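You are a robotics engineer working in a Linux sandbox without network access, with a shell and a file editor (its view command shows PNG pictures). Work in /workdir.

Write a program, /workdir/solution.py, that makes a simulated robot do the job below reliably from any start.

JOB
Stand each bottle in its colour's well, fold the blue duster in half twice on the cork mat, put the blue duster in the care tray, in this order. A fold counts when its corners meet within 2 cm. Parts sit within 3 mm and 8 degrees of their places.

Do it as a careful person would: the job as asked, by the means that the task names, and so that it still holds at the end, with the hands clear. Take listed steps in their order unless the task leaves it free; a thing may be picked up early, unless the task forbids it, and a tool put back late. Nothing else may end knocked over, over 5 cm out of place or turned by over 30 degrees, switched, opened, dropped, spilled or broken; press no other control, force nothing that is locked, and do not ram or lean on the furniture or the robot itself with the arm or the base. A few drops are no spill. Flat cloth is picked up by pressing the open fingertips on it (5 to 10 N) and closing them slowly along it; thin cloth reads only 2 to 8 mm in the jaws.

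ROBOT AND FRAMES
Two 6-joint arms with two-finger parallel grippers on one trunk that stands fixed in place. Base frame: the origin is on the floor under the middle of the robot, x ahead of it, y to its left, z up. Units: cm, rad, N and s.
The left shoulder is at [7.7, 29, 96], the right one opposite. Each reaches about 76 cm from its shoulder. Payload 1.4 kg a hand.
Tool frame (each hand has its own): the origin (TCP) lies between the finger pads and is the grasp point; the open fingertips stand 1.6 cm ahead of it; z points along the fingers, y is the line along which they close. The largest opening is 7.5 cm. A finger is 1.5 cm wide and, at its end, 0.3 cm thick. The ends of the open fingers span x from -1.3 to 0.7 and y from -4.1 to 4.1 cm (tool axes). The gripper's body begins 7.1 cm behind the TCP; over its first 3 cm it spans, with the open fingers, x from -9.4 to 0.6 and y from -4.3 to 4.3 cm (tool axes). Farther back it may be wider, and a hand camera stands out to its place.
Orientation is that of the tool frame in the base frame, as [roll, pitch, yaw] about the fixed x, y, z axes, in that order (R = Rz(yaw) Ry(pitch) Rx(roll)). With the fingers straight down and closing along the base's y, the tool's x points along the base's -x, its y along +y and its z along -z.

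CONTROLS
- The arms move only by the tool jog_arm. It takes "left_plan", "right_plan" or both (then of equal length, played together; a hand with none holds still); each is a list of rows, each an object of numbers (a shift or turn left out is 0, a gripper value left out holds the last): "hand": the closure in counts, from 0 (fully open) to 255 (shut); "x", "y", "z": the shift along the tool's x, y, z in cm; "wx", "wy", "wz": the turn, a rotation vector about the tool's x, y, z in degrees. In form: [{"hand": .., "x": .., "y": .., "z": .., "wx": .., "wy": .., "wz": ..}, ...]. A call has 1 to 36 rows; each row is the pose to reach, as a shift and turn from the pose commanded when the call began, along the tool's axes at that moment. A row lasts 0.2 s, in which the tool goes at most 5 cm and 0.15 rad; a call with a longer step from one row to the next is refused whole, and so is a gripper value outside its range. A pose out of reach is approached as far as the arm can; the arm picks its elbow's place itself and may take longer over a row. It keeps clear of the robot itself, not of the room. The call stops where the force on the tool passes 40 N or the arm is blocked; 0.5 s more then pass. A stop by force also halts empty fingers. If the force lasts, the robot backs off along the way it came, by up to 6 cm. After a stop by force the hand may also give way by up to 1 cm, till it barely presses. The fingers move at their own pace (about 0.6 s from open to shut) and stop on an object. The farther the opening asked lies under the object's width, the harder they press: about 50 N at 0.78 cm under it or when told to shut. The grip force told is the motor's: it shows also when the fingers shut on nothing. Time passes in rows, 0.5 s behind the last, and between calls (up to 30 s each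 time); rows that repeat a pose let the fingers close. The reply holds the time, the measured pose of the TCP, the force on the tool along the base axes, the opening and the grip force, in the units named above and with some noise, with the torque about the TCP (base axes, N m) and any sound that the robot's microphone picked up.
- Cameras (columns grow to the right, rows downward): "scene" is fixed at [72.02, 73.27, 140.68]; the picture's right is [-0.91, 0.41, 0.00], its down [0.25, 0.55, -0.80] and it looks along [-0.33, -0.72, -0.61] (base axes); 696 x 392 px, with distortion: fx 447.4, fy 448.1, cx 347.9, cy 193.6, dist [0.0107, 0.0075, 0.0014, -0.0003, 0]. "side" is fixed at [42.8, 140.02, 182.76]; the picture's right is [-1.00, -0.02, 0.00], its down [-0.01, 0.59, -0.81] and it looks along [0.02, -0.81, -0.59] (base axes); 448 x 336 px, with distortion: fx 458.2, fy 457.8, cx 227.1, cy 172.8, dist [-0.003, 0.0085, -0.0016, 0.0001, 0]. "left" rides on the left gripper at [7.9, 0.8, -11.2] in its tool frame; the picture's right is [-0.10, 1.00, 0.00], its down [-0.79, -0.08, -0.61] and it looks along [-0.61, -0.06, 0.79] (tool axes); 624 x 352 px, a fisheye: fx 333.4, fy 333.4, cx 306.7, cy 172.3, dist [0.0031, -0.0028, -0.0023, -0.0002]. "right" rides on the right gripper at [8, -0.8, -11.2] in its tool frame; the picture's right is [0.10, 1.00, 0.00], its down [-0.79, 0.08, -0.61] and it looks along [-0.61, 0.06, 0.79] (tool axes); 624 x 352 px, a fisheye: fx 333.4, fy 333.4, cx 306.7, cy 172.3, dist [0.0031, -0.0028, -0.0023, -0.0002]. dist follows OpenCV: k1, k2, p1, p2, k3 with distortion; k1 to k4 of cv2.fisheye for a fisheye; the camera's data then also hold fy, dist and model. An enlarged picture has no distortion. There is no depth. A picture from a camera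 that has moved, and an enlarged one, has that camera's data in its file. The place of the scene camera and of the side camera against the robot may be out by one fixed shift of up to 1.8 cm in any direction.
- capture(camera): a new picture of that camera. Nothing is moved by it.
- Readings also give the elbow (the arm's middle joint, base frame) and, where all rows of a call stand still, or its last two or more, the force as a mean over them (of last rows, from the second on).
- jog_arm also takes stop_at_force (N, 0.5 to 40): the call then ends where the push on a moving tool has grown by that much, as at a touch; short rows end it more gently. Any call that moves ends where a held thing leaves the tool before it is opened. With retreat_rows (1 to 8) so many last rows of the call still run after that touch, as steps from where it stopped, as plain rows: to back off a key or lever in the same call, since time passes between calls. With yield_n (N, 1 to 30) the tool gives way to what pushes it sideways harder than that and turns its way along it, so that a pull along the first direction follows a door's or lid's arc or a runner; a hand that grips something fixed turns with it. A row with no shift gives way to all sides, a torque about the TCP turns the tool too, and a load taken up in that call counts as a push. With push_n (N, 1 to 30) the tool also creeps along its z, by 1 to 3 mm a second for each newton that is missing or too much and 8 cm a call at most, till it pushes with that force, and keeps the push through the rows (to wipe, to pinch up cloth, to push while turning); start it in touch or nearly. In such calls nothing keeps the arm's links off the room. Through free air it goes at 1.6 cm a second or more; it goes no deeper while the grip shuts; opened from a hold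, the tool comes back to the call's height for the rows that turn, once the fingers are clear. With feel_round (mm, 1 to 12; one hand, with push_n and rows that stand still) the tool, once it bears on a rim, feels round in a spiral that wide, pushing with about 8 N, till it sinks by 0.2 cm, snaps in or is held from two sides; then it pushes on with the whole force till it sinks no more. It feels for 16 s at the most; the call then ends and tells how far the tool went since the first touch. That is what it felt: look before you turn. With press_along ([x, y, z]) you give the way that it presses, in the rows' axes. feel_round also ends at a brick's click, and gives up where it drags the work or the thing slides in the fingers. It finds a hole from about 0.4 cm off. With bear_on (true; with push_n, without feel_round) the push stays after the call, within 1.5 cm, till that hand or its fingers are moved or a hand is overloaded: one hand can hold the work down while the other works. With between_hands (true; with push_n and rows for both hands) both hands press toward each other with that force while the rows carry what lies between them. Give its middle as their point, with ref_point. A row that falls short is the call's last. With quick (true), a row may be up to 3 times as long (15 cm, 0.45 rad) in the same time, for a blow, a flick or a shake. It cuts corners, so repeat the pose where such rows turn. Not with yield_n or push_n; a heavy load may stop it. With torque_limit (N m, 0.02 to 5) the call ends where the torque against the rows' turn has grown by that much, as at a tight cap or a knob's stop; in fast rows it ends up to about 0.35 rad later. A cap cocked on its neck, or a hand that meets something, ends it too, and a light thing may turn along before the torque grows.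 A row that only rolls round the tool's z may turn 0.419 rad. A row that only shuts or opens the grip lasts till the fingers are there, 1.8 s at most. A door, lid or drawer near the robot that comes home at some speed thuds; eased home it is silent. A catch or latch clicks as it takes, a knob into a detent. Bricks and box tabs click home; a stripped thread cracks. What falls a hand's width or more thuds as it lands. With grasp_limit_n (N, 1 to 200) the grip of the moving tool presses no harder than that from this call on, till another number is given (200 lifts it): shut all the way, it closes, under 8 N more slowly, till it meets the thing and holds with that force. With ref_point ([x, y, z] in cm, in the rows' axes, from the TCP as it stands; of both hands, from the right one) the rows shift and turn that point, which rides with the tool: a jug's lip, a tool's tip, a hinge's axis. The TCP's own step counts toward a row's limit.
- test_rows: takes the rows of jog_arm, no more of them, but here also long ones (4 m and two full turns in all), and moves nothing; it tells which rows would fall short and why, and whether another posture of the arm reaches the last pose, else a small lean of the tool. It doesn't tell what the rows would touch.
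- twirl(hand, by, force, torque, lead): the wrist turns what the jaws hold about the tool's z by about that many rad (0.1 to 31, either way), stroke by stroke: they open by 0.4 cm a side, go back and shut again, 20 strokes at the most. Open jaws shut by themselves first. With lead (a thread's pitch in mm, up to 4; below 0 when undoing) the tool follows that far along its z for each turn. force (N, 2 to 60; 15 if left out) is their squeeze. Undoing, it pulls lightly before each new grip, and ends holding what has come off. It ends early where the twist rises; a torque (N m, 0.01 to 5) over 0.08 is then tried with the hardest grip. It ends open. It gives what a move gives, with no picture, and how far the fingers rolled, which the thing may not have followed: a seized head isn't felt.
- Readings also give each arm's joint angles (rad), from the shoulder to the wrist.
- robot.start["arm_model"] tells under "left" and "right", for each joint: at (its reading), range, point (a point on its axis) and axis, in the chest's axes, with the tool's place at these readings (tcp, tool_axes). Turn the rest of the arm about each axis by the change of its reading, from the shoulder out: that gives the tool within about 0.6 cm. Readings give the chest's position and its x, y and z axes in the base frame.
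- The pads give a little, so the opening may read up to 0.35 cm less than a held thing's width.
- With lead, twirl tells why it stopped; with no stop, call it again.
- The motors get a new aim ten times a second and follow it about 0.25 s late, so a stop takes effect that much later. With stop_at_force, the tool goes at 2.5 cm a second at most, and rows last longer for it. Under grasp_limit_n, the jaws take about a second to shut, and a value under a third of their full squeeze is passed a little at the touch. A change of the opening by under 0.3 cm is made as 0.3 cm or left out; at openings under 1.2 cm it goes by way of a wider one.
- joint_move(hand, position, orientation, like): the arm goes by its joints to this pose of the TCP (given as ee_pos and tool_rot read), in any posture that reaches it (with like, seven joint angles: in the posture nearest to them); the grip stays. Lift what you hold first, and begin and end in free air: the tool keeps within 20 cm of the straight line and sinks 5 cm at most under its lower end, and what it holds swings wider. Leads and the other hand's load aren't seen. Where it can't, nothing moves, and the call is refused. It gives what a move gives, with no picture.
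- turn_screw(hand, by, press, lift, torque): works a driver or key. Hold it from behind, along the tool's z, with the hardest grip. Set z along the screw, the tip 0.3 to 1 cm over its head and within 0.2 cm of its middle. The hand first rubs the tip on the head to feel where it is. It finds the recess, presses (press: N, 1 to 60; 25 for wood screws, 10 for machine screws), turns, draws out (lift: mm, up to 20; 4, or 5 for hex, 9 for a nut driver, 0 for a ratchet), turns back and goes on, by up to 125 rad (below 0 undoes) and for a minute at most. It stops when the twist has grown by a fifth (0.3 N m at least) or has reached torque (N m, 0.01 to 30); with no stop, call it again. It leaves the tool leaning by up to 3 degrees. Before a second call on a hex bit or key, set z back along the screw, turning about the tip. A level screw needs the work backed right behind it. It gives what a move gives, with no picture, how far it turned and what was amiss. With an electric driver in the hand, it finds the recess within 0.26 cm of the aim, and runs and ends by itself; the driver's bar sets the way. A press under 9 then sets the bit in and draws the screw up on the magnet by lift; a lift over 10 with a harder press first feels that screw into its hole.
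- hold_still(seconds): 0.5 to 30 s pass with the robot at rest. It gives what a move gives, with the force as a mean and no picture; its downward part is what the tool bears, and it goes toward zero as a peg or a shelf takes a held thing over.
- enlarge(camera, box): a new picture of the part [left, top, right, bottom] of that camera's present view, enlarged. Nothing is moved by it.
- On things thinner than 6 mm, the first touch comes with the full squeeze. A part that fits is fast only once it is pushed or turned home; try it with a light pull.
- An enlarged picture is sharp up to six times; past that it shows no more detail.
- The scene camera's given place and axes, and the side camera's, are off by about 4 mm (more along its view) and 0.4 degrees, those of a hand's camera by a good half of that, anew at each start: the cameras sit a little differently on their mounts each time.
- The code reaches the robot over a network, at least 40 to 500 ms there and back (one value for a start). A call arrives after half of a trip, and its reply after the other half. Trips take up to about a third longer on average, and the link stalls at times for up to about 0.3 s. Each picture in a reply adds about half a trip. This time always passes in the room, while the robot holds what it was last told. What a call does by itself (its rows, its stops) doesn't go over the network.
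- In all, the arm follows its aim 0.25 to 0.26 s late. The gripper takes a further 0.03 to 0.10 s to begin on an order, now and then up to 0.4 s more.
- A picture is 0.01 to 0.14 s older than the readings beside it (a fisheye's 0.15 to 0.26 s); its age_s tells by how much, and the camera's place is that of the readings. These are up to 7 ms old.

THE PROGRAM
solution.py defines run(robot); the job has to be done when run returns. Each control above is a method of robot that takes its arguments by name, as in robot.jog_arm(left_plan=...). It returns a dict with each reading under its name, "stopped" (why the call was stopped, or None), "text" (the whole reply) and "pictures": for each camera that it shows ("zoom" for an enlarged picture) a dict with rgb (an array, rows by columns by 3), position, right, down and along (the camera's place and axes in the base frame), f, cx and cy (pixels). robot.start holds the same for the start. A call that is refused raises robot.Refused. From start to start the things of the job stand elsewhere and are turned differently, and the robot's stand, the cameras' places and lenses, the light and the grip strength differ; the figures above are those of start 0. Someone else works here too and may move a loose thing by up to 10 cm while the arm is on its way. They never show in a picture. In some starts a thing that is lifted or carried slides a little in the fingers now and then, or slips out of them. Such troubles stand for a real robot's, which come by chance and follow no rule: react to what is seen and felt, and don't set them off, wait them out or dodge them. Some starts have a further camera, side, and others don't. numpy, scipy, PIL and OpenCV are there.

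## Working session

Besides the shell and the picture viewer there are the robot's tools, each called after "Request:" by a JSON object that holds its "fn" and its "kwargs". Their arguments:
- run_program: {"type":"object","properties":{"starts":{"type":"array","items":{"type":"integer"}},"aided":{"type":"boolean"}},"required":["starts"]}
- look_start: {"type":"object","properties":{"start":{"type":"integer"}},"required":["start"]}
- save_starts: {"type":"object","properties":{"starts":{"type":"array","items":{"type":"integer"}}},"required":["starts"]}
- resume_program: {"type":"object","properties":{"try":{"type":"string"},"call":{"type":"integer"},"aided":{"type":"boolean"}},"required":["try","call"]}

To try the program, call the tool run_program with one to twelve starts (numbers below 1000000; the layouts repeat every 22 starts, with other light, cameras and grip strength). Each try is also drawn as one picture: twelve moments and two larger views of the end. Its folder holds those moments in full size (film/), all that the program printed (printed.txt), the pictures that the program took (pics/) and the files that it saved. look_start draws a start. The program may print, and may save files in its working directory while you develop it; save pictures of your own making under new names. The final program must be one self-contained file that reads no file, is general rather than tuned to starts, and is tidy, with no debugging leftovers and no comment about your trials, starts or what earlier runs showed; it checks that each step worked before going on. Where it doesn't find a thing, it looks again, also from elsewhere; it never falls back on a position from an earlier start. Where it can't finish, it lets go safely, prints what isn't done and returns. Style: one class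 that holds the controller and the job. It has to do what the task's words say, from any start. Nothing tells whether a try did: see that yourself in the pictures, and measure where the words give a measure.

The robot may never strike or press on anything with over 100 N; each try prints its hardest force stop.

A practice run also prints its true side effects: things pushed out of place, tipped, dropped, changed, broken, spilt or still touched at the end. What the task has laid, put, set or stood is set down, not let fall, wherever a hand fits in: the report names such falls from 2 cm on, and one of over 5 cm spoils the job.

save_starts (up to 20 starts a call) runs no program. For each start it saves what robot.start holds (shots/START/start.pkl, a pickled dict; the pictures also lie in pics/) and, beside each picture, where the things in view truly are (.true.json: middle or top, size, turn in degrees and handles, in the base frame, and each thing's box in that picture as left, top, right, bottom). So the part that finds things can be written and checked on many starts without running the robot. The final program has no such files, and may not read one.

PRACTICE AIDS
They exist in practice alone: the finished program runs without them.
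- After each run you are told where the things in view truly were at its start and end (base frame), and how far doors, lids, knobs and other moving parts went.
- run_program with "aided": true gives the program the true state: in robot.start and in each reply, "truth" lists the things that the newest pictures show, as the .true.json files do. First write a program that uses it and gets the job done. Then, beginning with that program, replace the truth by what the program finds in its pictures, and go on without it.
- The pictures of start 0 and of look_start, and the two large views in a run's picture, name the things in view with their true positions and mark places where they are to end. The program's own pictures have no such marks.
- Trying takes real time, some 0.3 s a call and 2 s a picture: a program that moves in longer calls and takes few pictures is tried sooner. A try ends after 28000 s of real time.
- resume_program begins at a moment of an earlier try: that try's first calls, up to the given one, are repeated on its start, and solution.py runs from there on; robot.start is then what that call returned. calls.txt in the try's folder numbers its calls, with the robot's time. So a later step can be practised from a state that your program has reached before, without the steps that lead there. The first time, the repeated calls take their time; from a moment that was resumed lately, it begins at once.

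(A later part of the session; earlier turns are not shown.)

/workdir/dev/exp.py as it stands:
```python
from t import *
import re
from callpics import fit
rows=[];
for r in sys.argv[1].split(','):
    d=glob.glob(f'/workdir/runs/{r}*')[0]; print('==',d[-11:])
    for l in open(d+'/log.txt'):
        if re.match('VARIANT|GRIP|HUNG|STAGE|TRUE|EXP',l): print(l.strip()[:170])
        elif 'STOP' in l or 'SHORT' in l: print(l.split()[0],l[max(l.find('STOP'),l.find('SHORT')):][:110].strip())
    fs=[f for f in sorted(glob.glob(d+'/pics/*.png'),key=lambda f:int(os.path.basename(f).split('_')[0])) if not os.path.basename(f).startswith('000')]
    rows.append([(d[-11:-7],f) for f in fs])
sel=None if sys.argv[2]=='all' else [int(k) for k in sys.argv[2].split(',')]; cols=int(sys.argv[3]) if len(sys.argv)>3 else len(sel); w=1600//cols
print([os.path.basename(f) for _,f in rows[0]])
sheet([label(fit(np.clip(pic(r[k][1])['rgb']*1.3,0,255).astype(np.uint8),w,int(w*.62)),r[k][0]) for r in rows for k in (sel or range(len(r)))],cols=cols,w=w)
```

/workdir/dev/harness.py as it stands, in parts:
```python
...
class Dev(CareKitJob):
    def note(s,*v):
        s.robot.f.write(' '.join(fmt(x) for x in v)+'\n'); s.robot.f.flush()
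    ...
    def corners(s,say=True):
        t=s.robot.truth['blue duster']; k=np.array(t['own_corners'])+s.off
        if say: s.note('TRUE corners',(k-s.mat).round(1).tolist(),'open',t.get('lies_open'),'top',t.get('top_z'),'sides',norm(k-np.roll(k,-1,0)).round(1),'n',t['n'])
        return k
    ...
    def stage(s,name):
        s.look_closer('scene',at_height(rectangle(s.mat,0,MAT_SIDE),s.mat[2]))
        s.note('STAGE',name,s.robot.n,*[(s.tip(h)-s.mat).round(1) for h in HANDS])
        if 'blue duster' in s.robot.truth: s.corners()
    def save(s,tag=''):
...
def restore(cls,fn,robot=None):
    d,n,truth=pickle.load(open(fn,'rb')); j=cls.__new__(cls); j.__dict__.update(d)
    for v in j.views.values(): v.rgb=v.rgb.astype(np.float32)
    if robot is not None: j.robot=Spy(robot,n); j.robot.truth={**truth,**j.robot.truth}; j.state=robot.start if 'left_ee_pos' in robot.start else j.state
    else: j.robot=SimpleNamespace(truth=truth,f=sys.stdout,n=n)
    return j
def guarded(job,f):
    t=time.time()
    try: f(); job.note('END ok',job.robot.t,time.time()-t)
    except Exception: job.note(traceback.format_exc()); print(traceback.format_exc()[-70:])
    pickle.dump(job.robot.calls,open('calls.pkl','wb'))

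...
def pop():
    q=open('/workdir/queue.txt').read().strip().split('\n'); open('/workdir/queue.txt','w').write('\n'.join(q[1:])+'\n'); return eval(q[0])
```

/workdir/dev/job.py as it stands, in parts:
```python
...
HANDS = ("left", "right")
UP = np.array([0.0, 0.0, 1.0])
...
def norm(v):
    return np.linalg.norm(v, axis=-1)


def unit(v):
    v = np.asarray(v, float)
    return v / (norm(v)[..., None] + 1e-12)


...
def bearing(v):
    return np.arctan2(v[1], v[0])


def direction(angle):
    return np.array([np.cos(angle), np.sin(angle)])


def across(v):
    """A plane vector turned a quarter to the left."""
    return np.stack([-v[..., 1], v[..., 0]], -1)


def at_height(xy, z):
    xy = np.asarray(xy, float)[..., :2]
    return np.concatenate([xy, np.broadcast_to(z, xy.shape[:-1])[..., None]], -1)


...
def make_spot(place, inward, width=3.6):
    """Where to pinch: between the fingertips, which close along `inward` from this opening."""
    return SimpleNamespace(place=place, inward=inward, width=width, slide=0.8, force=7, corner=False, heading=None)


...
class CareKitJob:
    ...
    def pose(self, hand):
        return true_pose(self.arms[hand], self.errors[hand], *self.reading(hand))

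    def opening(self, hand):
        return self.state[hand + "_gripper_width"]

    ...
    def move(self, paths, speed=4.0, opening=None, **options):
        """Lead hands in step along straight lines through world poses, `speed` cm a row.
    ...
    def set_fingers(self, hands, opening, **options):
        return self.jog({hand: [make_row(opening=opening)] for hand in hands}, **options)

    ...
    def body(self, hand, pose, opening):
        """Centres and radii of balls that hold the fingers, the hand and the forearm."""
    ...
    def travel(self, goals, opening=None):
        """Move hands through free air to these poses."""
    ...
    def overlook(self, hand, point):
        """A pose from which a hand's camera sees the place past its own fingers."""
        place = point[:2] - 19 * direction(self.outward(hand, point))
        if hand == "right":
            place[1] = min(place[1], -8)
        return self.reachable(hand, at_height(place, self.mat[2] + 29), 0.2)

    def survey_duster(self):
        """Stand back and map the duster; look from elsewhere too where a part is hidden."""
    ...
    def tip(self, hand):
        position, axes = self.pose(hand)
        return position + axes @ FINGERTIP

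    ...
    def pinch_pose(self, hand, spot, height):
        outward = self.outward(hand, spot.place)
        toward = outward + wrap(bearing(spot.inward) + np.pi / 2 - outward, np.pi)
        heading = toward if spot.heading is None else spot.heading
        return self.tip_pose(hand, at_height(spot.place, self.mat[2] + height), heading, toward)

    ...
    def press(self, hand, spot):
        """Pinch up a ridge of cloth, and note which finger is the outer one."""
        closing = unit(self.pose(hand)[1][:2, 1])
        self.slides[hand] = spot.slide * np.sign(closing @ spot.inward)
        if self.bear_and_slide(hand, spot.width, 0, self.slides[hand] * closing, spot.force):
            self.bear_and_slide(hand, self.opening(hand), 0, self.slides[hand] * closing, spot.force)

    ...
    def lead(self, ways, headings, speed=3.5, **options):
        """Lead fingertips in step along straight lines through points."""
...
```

View /workdir/runs/020_start4/film.png

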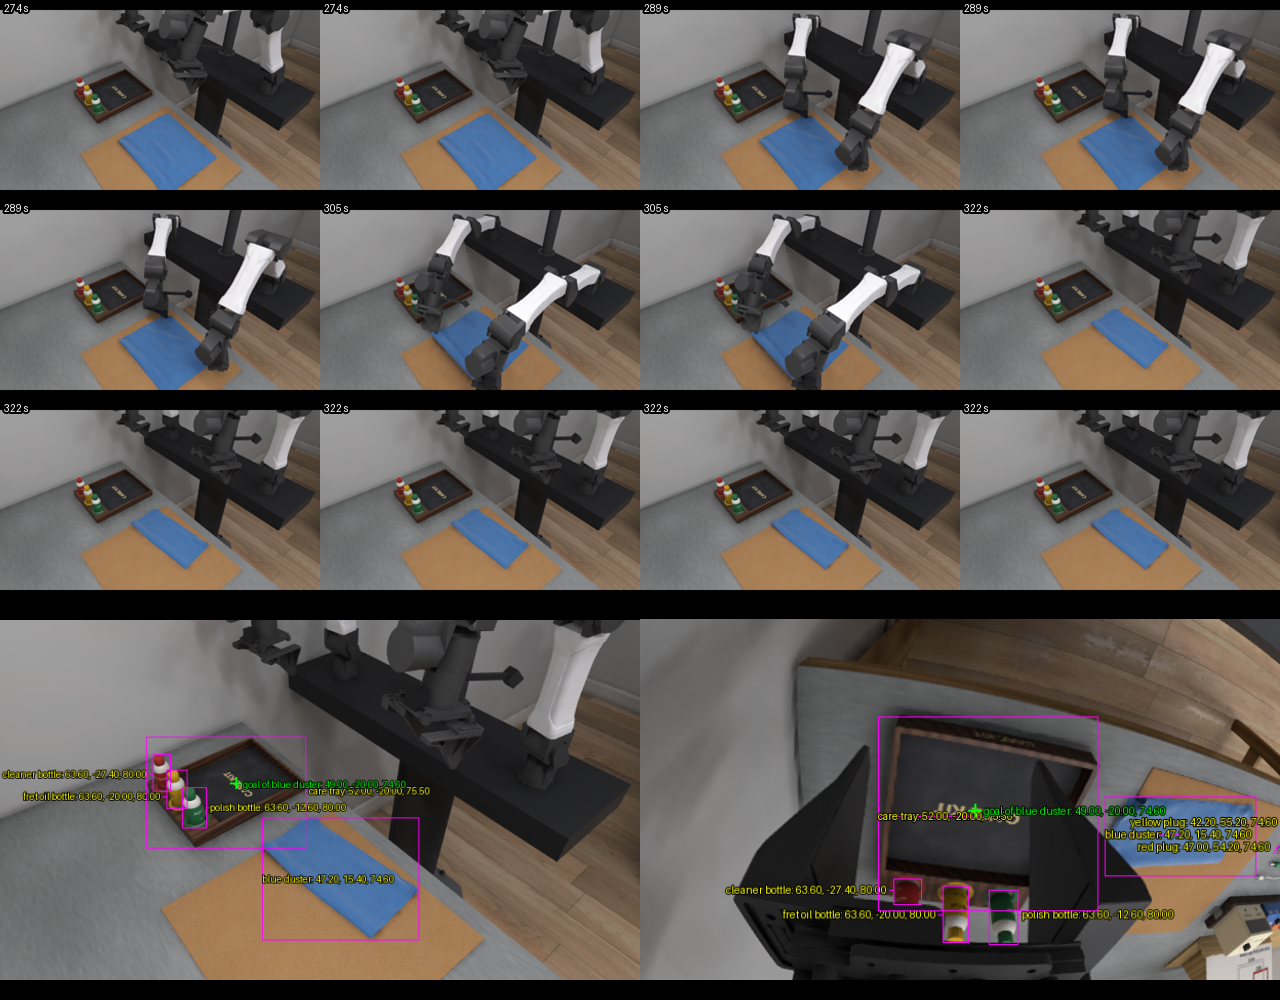

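```bash
cd /workdir; cat runs/020_start4/log.txt | cut -c1-260 | head -70; cat runs/033_start4/solution.py; head -3 runs/033_start4/log.txt | cut -c1-300; head -3 runs/032_start4/log.txt | cut -c1-300; cat /tmp/a.py; cat dev/t.py; cat shots/4/pics/*scene*.true.json | head -120
```

```text
VARIANT {ck: 018_start4/ck153.pkl, u: (1, 1), a: (2.30, 2.30), w: 4.20, hd: (45, -45)}
  #154 t278.3 jog_arm n=12  l [41.4, 34.26, 83.43] F[0.4, -0.4, 0.5] w4.2 | r [40.37, 6.74, 83.66] F[-1.5, -2.2, -0.7] w4.18
  #155 t279.9 jog_arm n=3  l [41.16, 34.47, 78.02] F[-0.6, -1.1, 0.3] w4.2 | r [40.46, 6.84, 78.37] F[-2.6, -1.5, -0.2] w4.18
  #156 t280.9 jog_arm n=1  l [41.14, 34.51, 76.82] F[0.5, 0.7, -0.6] w4.2 | r [40.38, 6.89, 77.32] F[-1.4, -0.6, 0.5] w4.18
tip off left [0.01 0.09 0.85]
  #157 t284.2 jog_arm n=12 {'push_n': 7, 'grasp_limit_n': 200} l [42.27, 33.58, 75.85] F[-1.7, 2.4, 7.7] w0.17
tip off right [-0.05  0.06  0.95]
  #158 t287.5 jog_arm n=12 {'push_n': 7, 'grasp_limit_n': 200} r [41.74, 8.42, 76.43] F[-2.5, -3.0, 6.6] w0.19
  #159 t288.5 jog_arm n=1  l [42.27, 33.59, 75.85] F[-1.8, 0.7, 8.4] w0.17 | r [41.74, 8.42, 76.43] F[-1.8, -1.9, 5.6] w0.19
  #160 t290.0 jog_arm n=3  l [42.38, 33.38, 78.59] F[-1.1, -1.0, -0.4] w0.17 | r [41.57, 8.18, 77.97] F[-2.4, -0.5, 0.2] w0.19
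lifted 0.17 0.19
PINCH True left w0.17 right w0.19
GRIP left w0.17 corner2 d0.2 right w0.19 corner1 d1.1
  #161 capture left
  #162 capture right
  #163 t297.3 jog_arm n=16  l [24.43, 30.8, 108.95] F[-0.1, 0.7, 0.7] w0.14 | r [24.68, 4.98, 109.29] F[0.7, 0.7, 0.7] w0.19
  #164 t299.8 jog_arm n=4 {'stop_at_force': 6} l [23.92, 31.98, 108.98] F[0.4, -0.1, 1.0] w0.14 | r [24.96, 4.24, 110.0] F[-0.3, 0.9, 0.2] w0.19 STOP stopped in row 2 (right hand): the force on the tool changed by as much as was asked; the commanded pose now l
  #165 enlarge scene
HUNG span 26.7 left w0.14 corner2 d0.3 right w0.19 corner1 d1.3
  #166 t305.0 jog_arm n=18  l [64.95, 31.71, 79.99] F[-2.2, -1.5, 0.1] w0.14 | r [63.99, 4.13, 80.22] F[3.0, 2.5, -0.8] w0.19
  #167 enlarge scene
STAGE drawn 167 [7.3 9.1 3.7] [  6.9 -17.9   3.9]
TRUE corners ((-15.50, -22.30, 0.10), (5.90, -16.90, 3.50), (6.90, 9.00, 3.90), (-19.70, 6.60, 0.10)) open 0.87 top 78.80 sides [22.3 25.9 27.  29.2] n 167
  #168 t309.6 jog_arm n=16  l [43.87, 31.35, 79.47] F[1.1, -0.8, 0.3] w0.14 | r [44.28, 4.94, 80.38] F[1.2, 0.6, 0.8] w0.19
  #169 enlarge scene
STAGE hover 169 [-14.2   8.6   3.6] [-13.6 -17.8   4. ]
TRUE corners ((-15.50, -22.20, 0.10), (-14.50, -17.10, 4.00), (-14.40, 8.60, 3.70), (-19.70, 6.60, 0.10)) open 0.52 top 79.70 sides [ 6.5 25.7  6.7 29.1] n 169
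  #170 t311.9 jog_arm n=4  l [40.88, 28.48, 78.08] F[-0.6, -0.6, -1.1] w0.14 | r [44.25, 2.27, 77.94] F[2.2, 3.0, 0.7] w0.19
  #171 t312.9 jog_arm n=1  l [41.07, 28.51, 77.12] F[-1.0, 0.6, 0.7] w0.14 | r [44.73, 2.21, 77.76] F[0.2, -0.5, -0.1] w0.19
  #172 enlarge scene
STAGE placed 172 [-17.    5.8   1.2] [-13.3 -20.6   1.5]
TRUE corners ((-15.50, -22.30, 0.10), (-14.30, -19.80, 1.50), (-17.20, 5.80, 1.50), (-19.70, 6.60, 0.10)) open 0.51 top 77.20 sides [ 3.1 25.8  3.  29.2] n 172
  #173 t314.7 jog_arm n=1  l [41.07, 28.46, 77.1] F[0.5, 0.5, -0.4] w4.46 | r [44.49, 1.97, 77.38] F[0.0, 0.0, -0.6] w4.51
  #174 t316.4 jog_arm n=4  l [40.93, 28.42, 83.61] F[0.6, 0.5, 0.3] w4.46 | r [44.49, 1.89, 84.15] F[2.3, 2.1, -0.4] w4.51
  #175 t319.9 jog_arm n=12  l [33.91, 23.95, 103.52] F[1.6, -0.4, 0.8] w7.46 | r [29.05, -27.3, 97.01] F[0.2, 1.0, 0.3] w7.49
  #176 enlarge scene
  #177 enlarge side
  #178 capture left
MAP 178 area 436.88 hidden 0.00
TRUE corners ((-15.60, -22.30, 0.10), (-15.60, -21.20, 0.30), (-19.10, 6.30, 1.40), (-19.70, 6.60, 0.10)) open 0.51 top 75.90 sides [ 1.1 27.7  1.5 29.2] n 178
Traceback (most recent call last):
  File "/workdir/dev/harness.py", line 81, in guarded
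    try: f(); job.note('END ok',job.robot.t,time.time()-t)
         ~^^
  File "solution.py", line 24, in f
    j.put_down(HANDS,v.get('smooth',False)); j.survey_duster(); j.save()
                                                                ~~~~~~^^
  File "/workdir/dev/harness.py", line 66, in save
    d=pickle.loads(pickle.dumps(d))
                   ~~~~~~~~~~~~^^^
AttributeError: Can't get local object 'run.<locals>.f.<locals>.<lambda>'

import sys; sys.path.insert(0,'/workdir/dev')
from harness import *
def gap(j,poses):
    (a,ra),(b,rb)=[j.body(h,poses[h],3) for h in HANDS]; return (norm(a[:,None]-b)-ra[:,None]-rb).min()
def run(robot):
    v=pop(); j=restore(Dev,'/workdir/runs/'+v['ck'],robot); j.robot.n=v['n']; j.note('VARIANT',v)
    j.shift_seen=lambda *a:np.zeros(2); j.holds_duster=lambda h:True
    k=j.corners(False); order=np.argsort(k[:,1]); R,L=k[order[:2],:2].mean(0),k[order[2:],:2].mean(0); far=order[2:]
    n=unit(L-R); e=-across(n); a,d=v['a']; be=bearing(e); W=14.0
    def f():
        u=unit(e+n); u2=unit(n-e)
        spots={'left':make_spot(R+a*e+d*n-u*2.5,u,5),'right':make_spot(R+(W-a)*e+d*n-u2*2.5,u2,5)}
        for sp in spots.values(): sp.slide=1
        j.leans={'left':0,'right':v['lean']}
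        j.note('plan',gap(j,{h:j.pinch_pose(h,spots[h],1) for h in HANDS}))
        j.pinch(spots,None); j.stage('lifted')
        j.work_place=lambda:j.mat[:2]+[-3.5,-11]
        headings,span=j.hang(); j.note('plan',headings,gap(j,{h:j.pose(h) for h in HANDS})); place=j.work_place(); x0=place[0]-DUSTER_SIDE/2; span-=0.7
        j.draw_out(headings,span,x0+DUSTER_SIDE-6,5); j.stage('drawn')
        ends={h:np.array([x0+a,place[1]+s*span/2,j.mat[2]]) for h,s in zip(HANDS,(1,-1))}
        j.lead({h:[p+[19,0,8.5],p+[14,0,10.5],p+[7,0,8],p+[3,0,4]] for h,p in ends.items()},headings,speed=2.5)
        j.stage('hover'); k=j.corners(False); C=k[far,:2].mean(0)
        for z in (2.5,1.4):
            j.lead({'left':[at_height(C+[v['b'],-v['b']],j.mat[2]+z)],'right':[at_height(C+[v['b'],-v['b']-span-0.5],j.mat[2]+z)]},headings,speed=1.5)
        j.stage('placed'); j.look('left')
        j.set_fingers(HANDS,5.5); j.lead({h:[j.tip(h)+7*UP] for h in HANDS},headings); j.leans=dict.fromkeys(HANDS,0.0)
        j.survey_duster(); k=j.corners(False); j.note('EXP',norm(k[:,None]-k).max()); j.save()
    guarded(j,f)
VARIANT {ck: 018_start4/ck153.pkl, n: 175, a: (2.30, 2.30), lean: 0.60, b: 1.80}
plan -5.47
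  #176 t322.9 jog_arm n=12  l [43.32, 5.64, 89.86] F[-0.6, -0.1, 0.2] w4.97 | r [52.94, -4.79, 87.09] F[2.6, 0.7, -0.5] w4.99 SHORT left (row 10: the arm would meet the other arm; short by 1.8 cm and 0.017 rad) SHORT right(row 10: the arm would meet the other arm; short by 1.3 cm and 0.035 rad)
VARIANT {ck: 018_start4/ck153.pkl, n: 175, two: 1, a: (2.30, 2.30), z: 1.80, lean: 0.70, roll: 1.57, lroll: 0}
  #176 t324.1 jog_arm n=17  l [52.11, 29.99, 83.65] F[0.3, -0.6, 0.4] w4.97 | r [38.0, 27.97, 83.98] F[-0.7, -2.5, -0.1] w4.99
  #177 t325.8 jog_arm n=3  l [52.34, 30.0, 78.35] F[-0.8, -1.0, 0.4] w4.97 | r [38.18, 28.48, 78.94] F[-2.0, -2.7, 0.4] w4.99
import sys; sys.path.insert(0,'/workdir/dev')
from harness import *
j=restore(Dev,'/workdir/runs/018_start4/ck153.pkl')
def gap(poses):
    (a,ra),(b,rb)=[j.body(h,poses[h],3) for h in HANDS]; return (norm(a[:,None]-b)-ra[:,None]-rb).min()
def P(p,way,lean,facing):
    ax=tool_axes(np.radians(way),np.radians(lean),np.radians(way-facing)); return np.array(p,float)-ax@FINGERTIP,ax
Rs=((45,25,-45),(45,40,-45),(45,50,-45),(20,40,-45),(70,40,-45),(45,40,0),(45,40,45),(90,40,90))
print(Rs)
for R,z in (((38,3),1),((38,0),32),((38,19),13),((33,-2),1),((33,-3),32)):
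  print('R',R,z); z+=j.mat[2]
  pr=(R[0]+2.3,R[1]+2.3,z); pl=(R[0]+13.3,R[1]+2.3,z)
  for lw,ll,lf in ((0,20,0),(-20,20,-20),(-45,20,-45),(-45,35,-45),(-40,35,0),(-40,50,0),(-40,50,-20),(-90,25,-90),(-40,35,-90)):
    A=P(pl,lw,ll,lf); out=[]
    for rw,rl,rf in Rs:
        B=P(pr,rw,rl,rf); out.append('%5.1f%s'%(gap({'left':A,'right':B}),' ' if j.margin('right',B)>0.05 else '!'))
    print('%-16s'%str((lw,ll,lf)),'%5.2f'%j.margin('left',A),*out)
import sys,pickle,json,time,glob,os; sys.path.insert(0,'/workdir/dev')
from job import *
np.set_printoptions(precision=2,suppress=True,linewidth=200)
def start(s): return pickle.load(open(f'/workdir/shots/{s}/start.pkl','rb'))
def truth(s):
    T={}
    for c in('scene','side','right','left'):
        for t in json.load(open(f'/workdir/shots/{s}/pics/000_{c}.true.json'))['things']: T.setdefault(t['name'],{}).update(t)
    return T
def pic(fn):
    d=json.load(open(fn[:-4]+'.json')); d['rgb']=cv2.imread(fn)[:,:,::-1].copy(); return d
def sheet(ims,out='/tmp/s.png',cols=3,w=560):
    ims=[cv2.resize(np.nan_to_num(i).astype(np.uint8),(w,int(w*ims[0].shape[0]/ims[0].shape[1])),interpolation=cv2.INTER_AREA) for i in ims]
    while len(ims)%cols: ims.append(ims[0]*0)
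    cv2.imwrite(out,np.vstack([np.hstack(ims[i:i+cols]) for i in range(0,len(ims),cols)])[:,:,::-1])
def label(im,t): im=np.nan_to_num(im).astype(np.uint8).copy(); cv2.putText(im,t,(4,18),0,.6,(255,255,0),2); return im
{"time_s": 0.0, "things": [{"name": "polish bottle", "centre": [37.4, -1.9, 79.4], "size": [3.5, 3.5, 10.8], "yaw": 148.0, "tilt": 0, "foot_top_z": [74.0, 84.8], "box": [341, 158, 359, 206]}, {"name": "fret oil bottle", "centre": [57.1, -3.9, 79.4], "size": [3.5, 3.5, 10.8], "yaw": -33.0, "tilt": 0, "foot_top_z": [74.0, 84.8], "box": [252, 194, 275, 244]}, {"name": "cleaner bottle", "centre": [44.4, -4.2, 79.4], "size": [3.5, 3.5, 10.8], "yaw": -89.0, "tilt": 0, "foot_top_z": [74.0, 84.8], "box": [306, 167, 325, 215]}, {"name": "blue duster", "centre": [61.3, 23.6, 76.3], "corners": [[54.6, 29.3, 77.1], [59.7, 12.5, 74.5], [67.0, 12.1, 74.4], [62.4, 32.7, 74.8]], "top_z": 81.4, "own_corners": [[66.2, 26.1, 74.7], [57.7, 30.4, 74.4], [67.0, 19.7, 77.0], [62.8, 12.9, 74.4]], "lies_open": 0.22, "box": [265, 290, 393, 390]}, {"name": "cork mat", "top": [58.0, 22.5, 74.3], "size": [41.6, 41.6], "yaw": -90.0}, {"name": "care tray", "top": [49.0, -20.0, 74.6], "size": [22.0, 22.0], "yaw": -90.0}, {"name": "care tray", "centre": [52.0, -20.0, 75.5], "size": [23.6, 29.6, 3.0], "yaw": -90.0, "tilt": 0, "foot_top_z": [74.0, 77.0], "box": [159, 127, 332, 248]}, {"name": "red plug", "centre": [47.0, 54.2, 74.6], "size": [1.1, 1.2, 4.4], "yaw": 90.0, "tilt": 90, "foot_top_z": [74.0, 75.1]}, {"name": "yellow plug", "centre": [42.2, 55.2, 74.6], "size": [1.3, 1.4, 7.4], "yaw": 90.0, "tilt": 90, "foot_top_z": [74.0, 75.3]}]}
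```

```bash
cd /workdir; cat > solution.py <<'EOF'
import sys; sys.path.insert(0,'/workdir/dev')
from harness import *
def gap(j,poses):
    (a,ra),(b,rb)=[j.body(h,poses[h],3) for h in HANDS]; return (norm(a[:,None]-b)-ra[:,None]-rb).min()
def run(robot):
    v=pop(); j=restore(Dev,'/workdir/runs/'+v['ck'],robot); j.robot.n=v['n']; j.note('VARIANT',v)
    k=j.corners(False); order=np.argsort(k[:,1]); R,L=k[order[:2],:2].mean(0),k[order[2:],:2].mean(0); far=order[2:]
    n=unit(L-R); e=-across(n); a=v['a']; be=bearing(e); W=13.0; z0=j.mat[2]
    def G(): j.note('GRIP gap',gap(j,{h:j.pose(h) for h in HANDS}))
    def take(h,sp):
        j.travel({h:j.pinch_pose(h,sp,7)},sp.width)
        for z in (2,.9): j.move({h:[j.pinch_pose(h,sp,z)]},speed=2.5)
        j.press(h,sp); j.set_fingers([h],0)
    def f():
        u=unit(e+n); u2=direction(be+np.radians(v['lh']+90))
        sr=make_spot(R+a*e+a*n-u*2.5,u,5); sl=make_spot(R+W*e+3*n-u2*2.3,u2,4.6); sr.slide=sl.slide=1
        sr.heading=be-np.pi/4; sl.heading=be+np.radians(v['lh'])
        j.leans={'left':0,'right':0}; take('right',sr)
        j.leans={'left':0.3,'right':v['lean']}; hd={'left':sl.heading,'right':sr.heading}
        j.move({'right':[(j.pose('right')[0]+3*UP,j.pose('right')[1])]})
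        j.lead({'right':[at_height(R+a*(e+n)*.8,z0+2)]},hd)
        take('left',sl); G(); j.note('GRIP',j.opening('left'),j.opening('right'))
        pr=at_height(R+a*(e+n)*.8,z0); pl=at_height(R+W*e+2.5*n,z0); N=at_height(n,0); E=at_height(e,0)
        j.lead({'left':[pl+N+4.5*UP],'right':[pr+N+4.5*UP]},hd,speed=2); j.stage('lifted')
        if v['kind']=='D':
            for s,z,turned in ((5,8,.2),(12,11,.45),(19,8,.75),(22,4.5,1)):
                j.lead({'left':[pl+s*N+z*UP],'right':[pr+s*N+z*UP]},{'left':be+np.radians(v['lh'])*(1-turned),'right':be-np.pi/4+turned*np.pi/2},speed=2.5); G()
            hd={'left':be,'right':be+np.pi/4}
            j.stage('hover'); C=j.corners(False)[far,:2].mean(0)
            for z in (2.5,1.6):
                j.lead({'left':[at_height(C+W*e-2*n,z0+z)],'right':[at_height(C+v['b']*(e-n),z0+z)]},hd,speed=1.5)
        else:
            x0,y0=j.mat[0]-18,j.mat[1]-19; d=pl-pr; span=norm(d[:2])-0.3; hd={h:x-be for h,x in hd.items()}
            def go(pts,speed):
                ps=[np.array([x0+a,y0+s,z0+z]) for s,z in pts]; j.lead({'right':ps,'left':[p+[span,0,0] for p in ps]},hd,speed=speed); G()
            go([(6,16),(2,26),(-3,31)],3.5); j.stage('hung')
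            go([(5,26),(17,10),(23,6)],3.5); j.stage('drawn')
            go([(19,10),(14,10.5),(9,8),(5,4.5)],2.5); j.stage('hover'); C=j.corners(False)[far,:2].mean(0)
            for z in (2.5,1.6):
                p=at_height(C+v['b'],z0+z); j.lead({'left':[p+[span,0,0]],'right':[p]},hd,speed=1.5)
        j.stage('placed')
        j.set_fingers(['left'],5.5); j.lead({'left':[j.tip('left')+8*UP]},hd); j.travel({'left':j.overlook('left',j.mat)})
        j.leans=dict.fromkeys(HANDS,0.0)
        if v['kind']=='V':
            p=j.tip('right'); j.lead({'right':[p+UP]},hd); j.lead({'right':[at_height(C+v['b'],z0+1.6)]},hd); j.stage('upright')
        j.set_fingers(['right'],6); j.lead({'right':[j.tip('right')+7*UP]},hd)
        j.survey_duster(); k=j.corners(False); j.note('EXP',norm(k[:,None]-k).max()); j.save()
    guarded(j,f)
EOF
cat > queue.txt <<'EOF'
dict(ck='018_start4/ck153.pkl',n=175,kind='V',a=2.3,b=1.8,lean=.75,lh=-20)
dict(ck='018_start4/ck153.pkl',n=175,kind='D',a=2.3,b=1.8,lean=.75,lh=-20)
EOF
```

```text
(no output)
```

Request:
{"fn": "resume_program", "kwargs": {"try": "020_start4", "call": 175, "aided": true}}

```text
start 4: the program ran to its end; ended at 379 s after 35 calls; force stops 0; side effects: none; picture: runs/034_start4/film.png
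truly, at the start (base frame, cm): polish bottle middle [37.4, -1.9, 79.4], turned 148.0 degrees; fret oil bottle middle [57.1, -3.9, 79.4], turned -33.0 degrees; cleaner bottle middle [44.4, -4.2, 79.4], turned -89.0 degrees; blue duster middle [61.3, 23.6, 76.3], its own corners [[66.2, 26.1, 74.7], [57.7, 30.4, 74.4], [67.0, 19.7, 77.0], [62.8, 12.9, 74.4]], 22% lying open; cork mat top [58.0, 22.5, 74.3], turned -90.0 degrees; care tray top [49.0, -20.0, 74.6], turned -90.0 degrees; care tray middle [52.0, -20.0, 75.5], turned -90.0 degrees; red plug middle [47.0, 54.2, 74.6], turned 90.0 degrees; yellow plug middle [42.2, 55.2, 74.6], turned 90.0 degrees
truly, at the end (base frame, cm): polish bottle middle [63.6, -12.6, 80.0], turned 122.0 degrees; fret oil bottle middle [63.6, -20.0, 80.0], turned -14.0 degrees; cleaner bottle middle [63.6, -27.4, 80.0], turned -120.0 degrees; blue duster middle [45.9, 14.4, 75.5], its own corners [[40.1, 9.6, 76.1], [40.1, 10.7, 75.2], [38.4, 11.7, 74.5], [40.6, 6.2, 74.4]], 24% lying open; cork mat top [58.0, 22.5, 74.3], turned -90.0 degrees; care tray top [49.0, -20.0, 74.6], turned -90.0 degrees; care tray middle [52.0, -20.0, 75.5], turned -90.0 degrees; red plug middle [47.0, 54.2, 74.6], turned 90.0 degrees; yellow plug middle [42.2, 55.2, 74.6], turned 90.0 degrees
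```

Request:
{"fn": "resume_program", "kwargs": {"try": "020_start4", "call": 175, "aided": true}}

```text
start 4: the program ran to its end; ended at 370 s after 31 calls; force stops 0; side effects: none; picture: runs/035_start4/film.png
truly, at the start (base frame, cm): polish bottle middle [37.4, -1.9, 79.4], turned 148.0 degrees; fret oil bottle middle [57.1, -3.9, 79.4], turned -33.0 degrees; cleaner bottle middle [44.4, -4.2, 79.4], turned -89.0 degrees; blue duster middle [61.3, 23.6, 76.3], its own corners [[66.2, 26.1, 74.7], [57.7, 30.4, 74.4], [67.0, 19.7, 77.0], [62.8, 12.9, 74.4]], 22% lying open; cork mat top [58.0, 22.5, 74.3], turned -90.0 degrees; care tray top [49.0, -20.0, 74.6], turned -90.0 degrees; care tray middle [52.0, -20.0, 75.5], turned -90.0 degrees; red plug middle [47.0, 54.2, 74.6], turned 90.0 degrees; yellow plug middle [42.2, 55.2, 74.6], turned 90.0 degrees
truly, at the end (base frame, cm): polish bottle middle [63.6, -12.6, 80.0], turned 122.0 degrees; fret oil bottle middle [63.6, -20.0, 80.0], turned -14.0 degrees; cleaner bottle middle [63.6, -27.4, 80.0], turned -120.0 degrees; blue duster middle [47.0, 25.1, 74.8], its own corners [[42.6, 25.6, 76.2], [40.9, 33.5, 75.6], [39.5, 28.7, 74.6], [39.1, 28.7, 74.4]], 30% lying open; cork mat top [58.0, 22.5, 74.3], turned -90.0 degrees; care tray top [49.0, -20.0, 74.6], turned -90.0 degrees; care tray middle [52.0, -20.0, 75.5], turned -90.0 degrees; red plug middle [47.0, 54.2, 74.6], turned 90.0 degrees; yellow plug middle [42.2, 55.2, 74.6], turned 90.0 degrees
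```

```bash
cd /workdir/dev; python exp.py 034,035 all 4
```

```text
== /034_start4
VARIANT {ck: 018_start4/ck153.pkl, n: 175, kind: V, a: 2.30, b: 1.80, lean: 0.75, lh: -20}
GRIP gap 3.22
GRIP 0.22 0.29
STAGE lifted 189 [ -4.  -15.2   1.8] [-14.  -18.8   4.7]
TRUE corners ((-14.10, -19.90, 5.30), (-14.70, -19.00, 4.90), (-18.50, 5.80, 1.00), (-18.90, 6.10, 0.10)) open 0.43 top 80.30 sides [ 1.2 25.4  1.  26.9] n 189
GRIP gap 3.96
STAGE hung 191 [ -4.7 -21.6  31.1] [-15.6 -22.2  30.8]
TRUE corners ((-15.80, -23.10, 31.30), (-16.40, -22.10, 31.00), (-19.10, -21.40, 5.50), (-15.90, -23.10, 3.70)) open 0.07 top 106.80 sides [ 1.2 25.7  4.  27.6] n 191
GRIP gap 2.91
STAGE drawn 193 [-4.8  3.3  6.1] [-15.5   4.2   6.9]
TRUE corners ((-15.50, 2.90, 7.30), (-16.10, 3.90, 7.20), (-19.50, -11.00, 0.20), (-17.50, -15.60, 0.30)) open 0.33 top 82.70 sides [ 1.2 16.8  5.  19.9] n 193
GRIP gap 4.89
STAGE hover 195 [ -4.9 -13.7   4.5] [-15.8 -13.7   4.5]
TRUE corners ((-16.10, -14.70, 5.10), (-16.60, -13.70, 4.80), (-19.50, -11.00, 0.20), (-17.60, -15.60, 0.10)) open 0.21 top 81.10 sides [1.2 6.1 5.  5.3] n 195
STAGE placed 198 [ -5.9 -11.7   1.8] [-16.7 -11.3   1.8]
TRUE corners ((-16.80, -12.50, 2.30), (-17.40, -11.50, 2.10), (-19.50, -10.80, 0.10), (-17.50, -15.70, 0.40)) open 0.22 top 78.40 sides [1.2 3.  5.3 3.8] n 198
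STAGE upright 204 [-18.8   3.   27.7] [-16.8 -11.5   1.5]
TRUE corners ((-16.60, -12.10, 2.30), (-17.40, -11.30, 1.90), (-19.50, -10.80, 0.10), (-17.40, -16.30, 0.10)) open 0.24 top 77.60 sides [1.2 2.8 5.9 4.8] n 204
TRUE corners ((-17.90, -12.90, 1.80), (-17.90, -11.80, 0.90), (-19.60, -10.80, 0.20), (-17.40, -16.30, 0.10)) open 0.24 top 77.50 sides [1.4 2.1 5.9 3.8] n 210
EXP 5.92
== /035_start4
VARIANT {ck: 018_start4/ck153.pkl, n: 175, kind: D, a: 2.30, b: 1.80, lean: 0.75, lh: -20}
GRIP gap 3.22
GRIP 0.22 0.29
STAGE lifted 189 [ -3.9 -15.2   1.9] [-14.  -18.7   4.7]
TRUE corners ((-14.10, -19.90, 5.30), (-14.70, -18.90, 4.90), (-18.40, 5.80, 1.00), (-18.90, 6.10, 0.10)) open 0.43 top 80.30 sides [ 1.2 25.3  1.1 26.9] n 189
GRIP gap 4.23
GRIP gap 1.43
GRIP gap -0.85
GRIP gap -2.53
STAGE hover 194 [-6.   4.5  4.7] [-16.1   1.8   4.7]
TRUE corners ((-15.90, 1.30, 5.80), (-16.40, 0.90, 4.70), (-18.50, 6.00, 0.70), (-18.90, 6.10, 0.10)) open 0.24 top 81.10 sides [1.3 6.8 0.7 8. ] n 194
STAGE placed 197 [-5.6  6.6  1.5] [-15.8   3.8   1.7]
TRUE corners ((-15.40, 3.20, 2.70), (-15.90, 2.80, 1.60), (-18.50, 6.30, 0.40), (-18.90, 6.20, 0.10)) open 0.23 top 78.00 sides [1.3 4.5 0.5 5.3] n 197
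#200 SHORT left (row 1: the arm would meet the other arm; short by 3.0 cm and 0.035 rad)
TRUE corners ((-15.40, 3.10, 1.90), (-17.10, 11.00, 1.30), (-18.50, 6.20, 0.30), (-18.90, 6.20, 0.10)) open 0.30 top 77.20 sides [8.1 5.1 0.4 5. ] n 206
EXP 8.10
['228_zoom.png', '230_zoom.png', '233_zoom.png', '235_zoom.png', '238_zoom.png', '244_zoom.png', '249_zoom.png', '250_zoom.png', '251_left.png']
```

View /tmp/s.png

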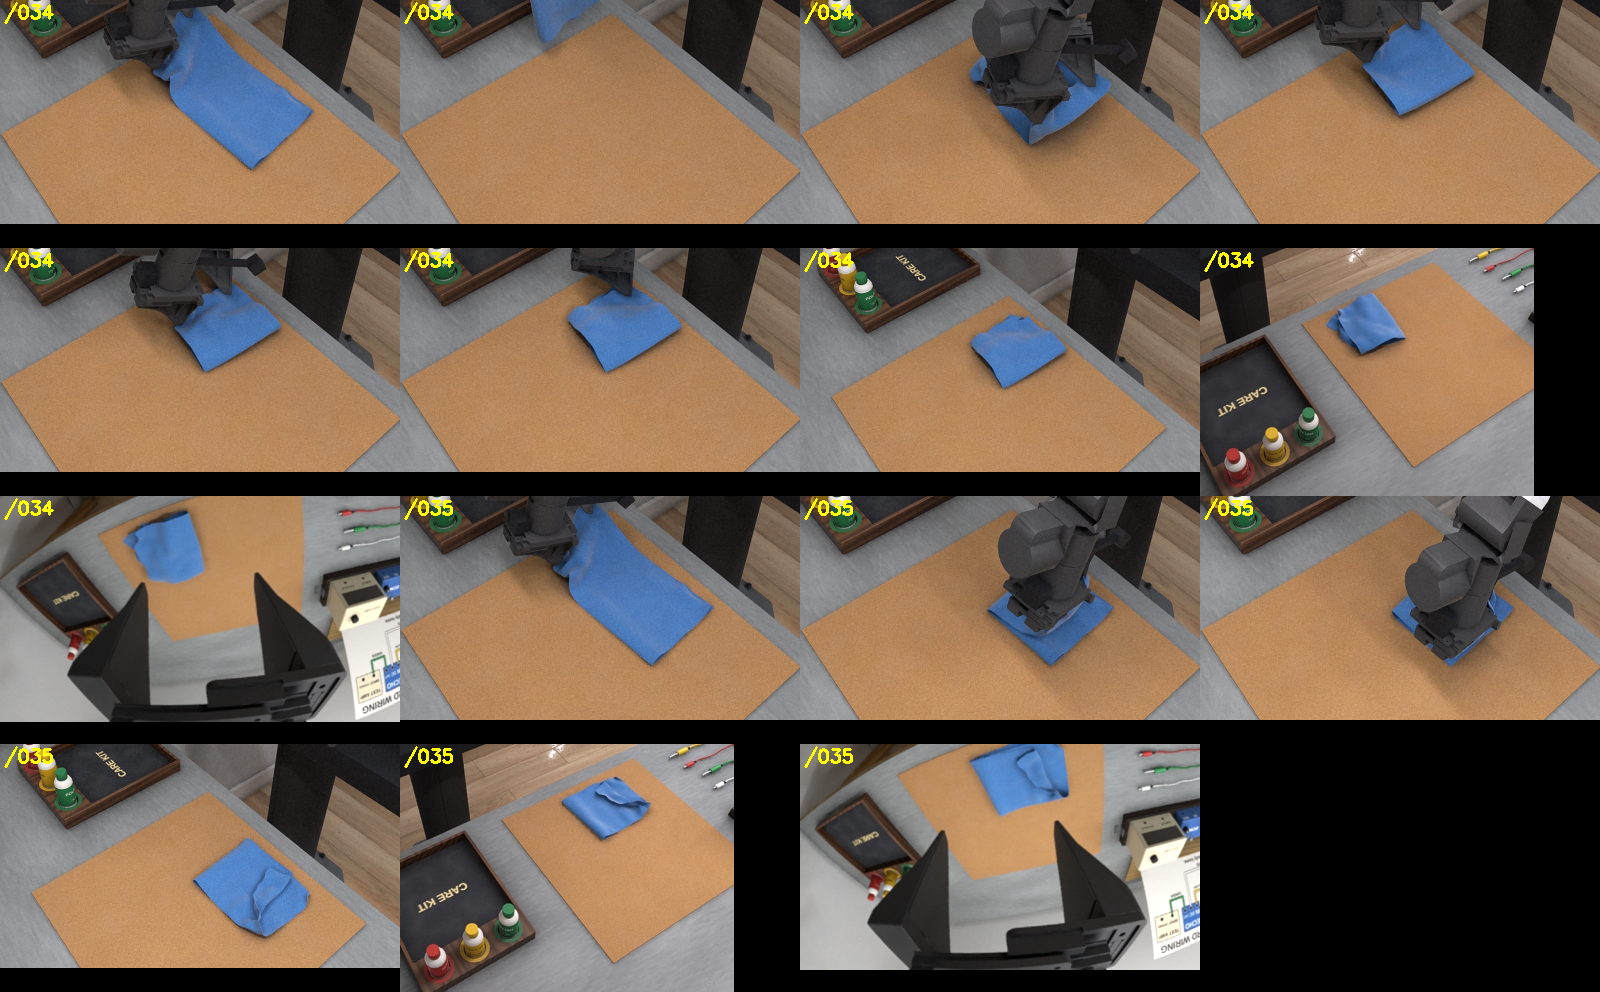

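```bash
cd /workdir/dev; for r in 021 022 023 024 025 026 027 028 029 030 031 032; do echo $r $(grep -h VARIANT ../runs/${r}_*/log.txt | cut -c45-200) $(grep -h EXP ../runs/${r}_*/log.txt); done; python exp.py 021,022,023,024,025,026,027,028,029,030,031,032 -3 4 > /dev/null
```

```text
021 , a: (1.00, 2.20), w: 3.20, hd: (0, 0)}
022 : (0, 1), a: (4, 3.30), w: 4.60, hd: 0} EXP 6.08
023 : (1, 1), a: (2.60, 2.60), w: 5.20, hd: 45} EXP 4.40
024 : (0, 1), a: (7, 3.30), w: 4.60, hd: 0} EXP 4.02
025 ir: -1, a: (6.50, 3.30), w: 4.60, z: 2.50, lean: 0.90, flick: 4} EXP 5.88
026 ir: 1, a: (6.50, 3.30), w: 4.60, z: 5, lean: 0, flick: 5} EXP 9.46
027 ir: 1, a: (6.50, 2.40), w: 3.80, z: 4, lean: 0.40, flick: 5} EXP 16.66
028 ir: 1, u: (1, 1), a: (2.40, 2.40), w: 5, z: 1.80, zf: 1.20, flick: 6} EXP 4.77
029 ir: 1, u: (0, 1), a: (1.30, 3.20), w: 4.60, z: 1.80, zf: 1.20, flick: 6} EXP 2.99
030 ir: 1, u: (1, 1), a: (2.40, 2.40), w: 5, z: 2.50, zf: 1.20, flick: 6, dr: 1.50, bow: 3, hi: 1.05} EXP 5.11
031 : (2, 3.20), w: 4.60, z: 1.80, lean: 0.85} EXP 4.82
032 wo: 1, a: (2.30, 2.30), z: 1.80, lean: 0.70, roll: 1.57, lroll: 0} EXP 22.39
```

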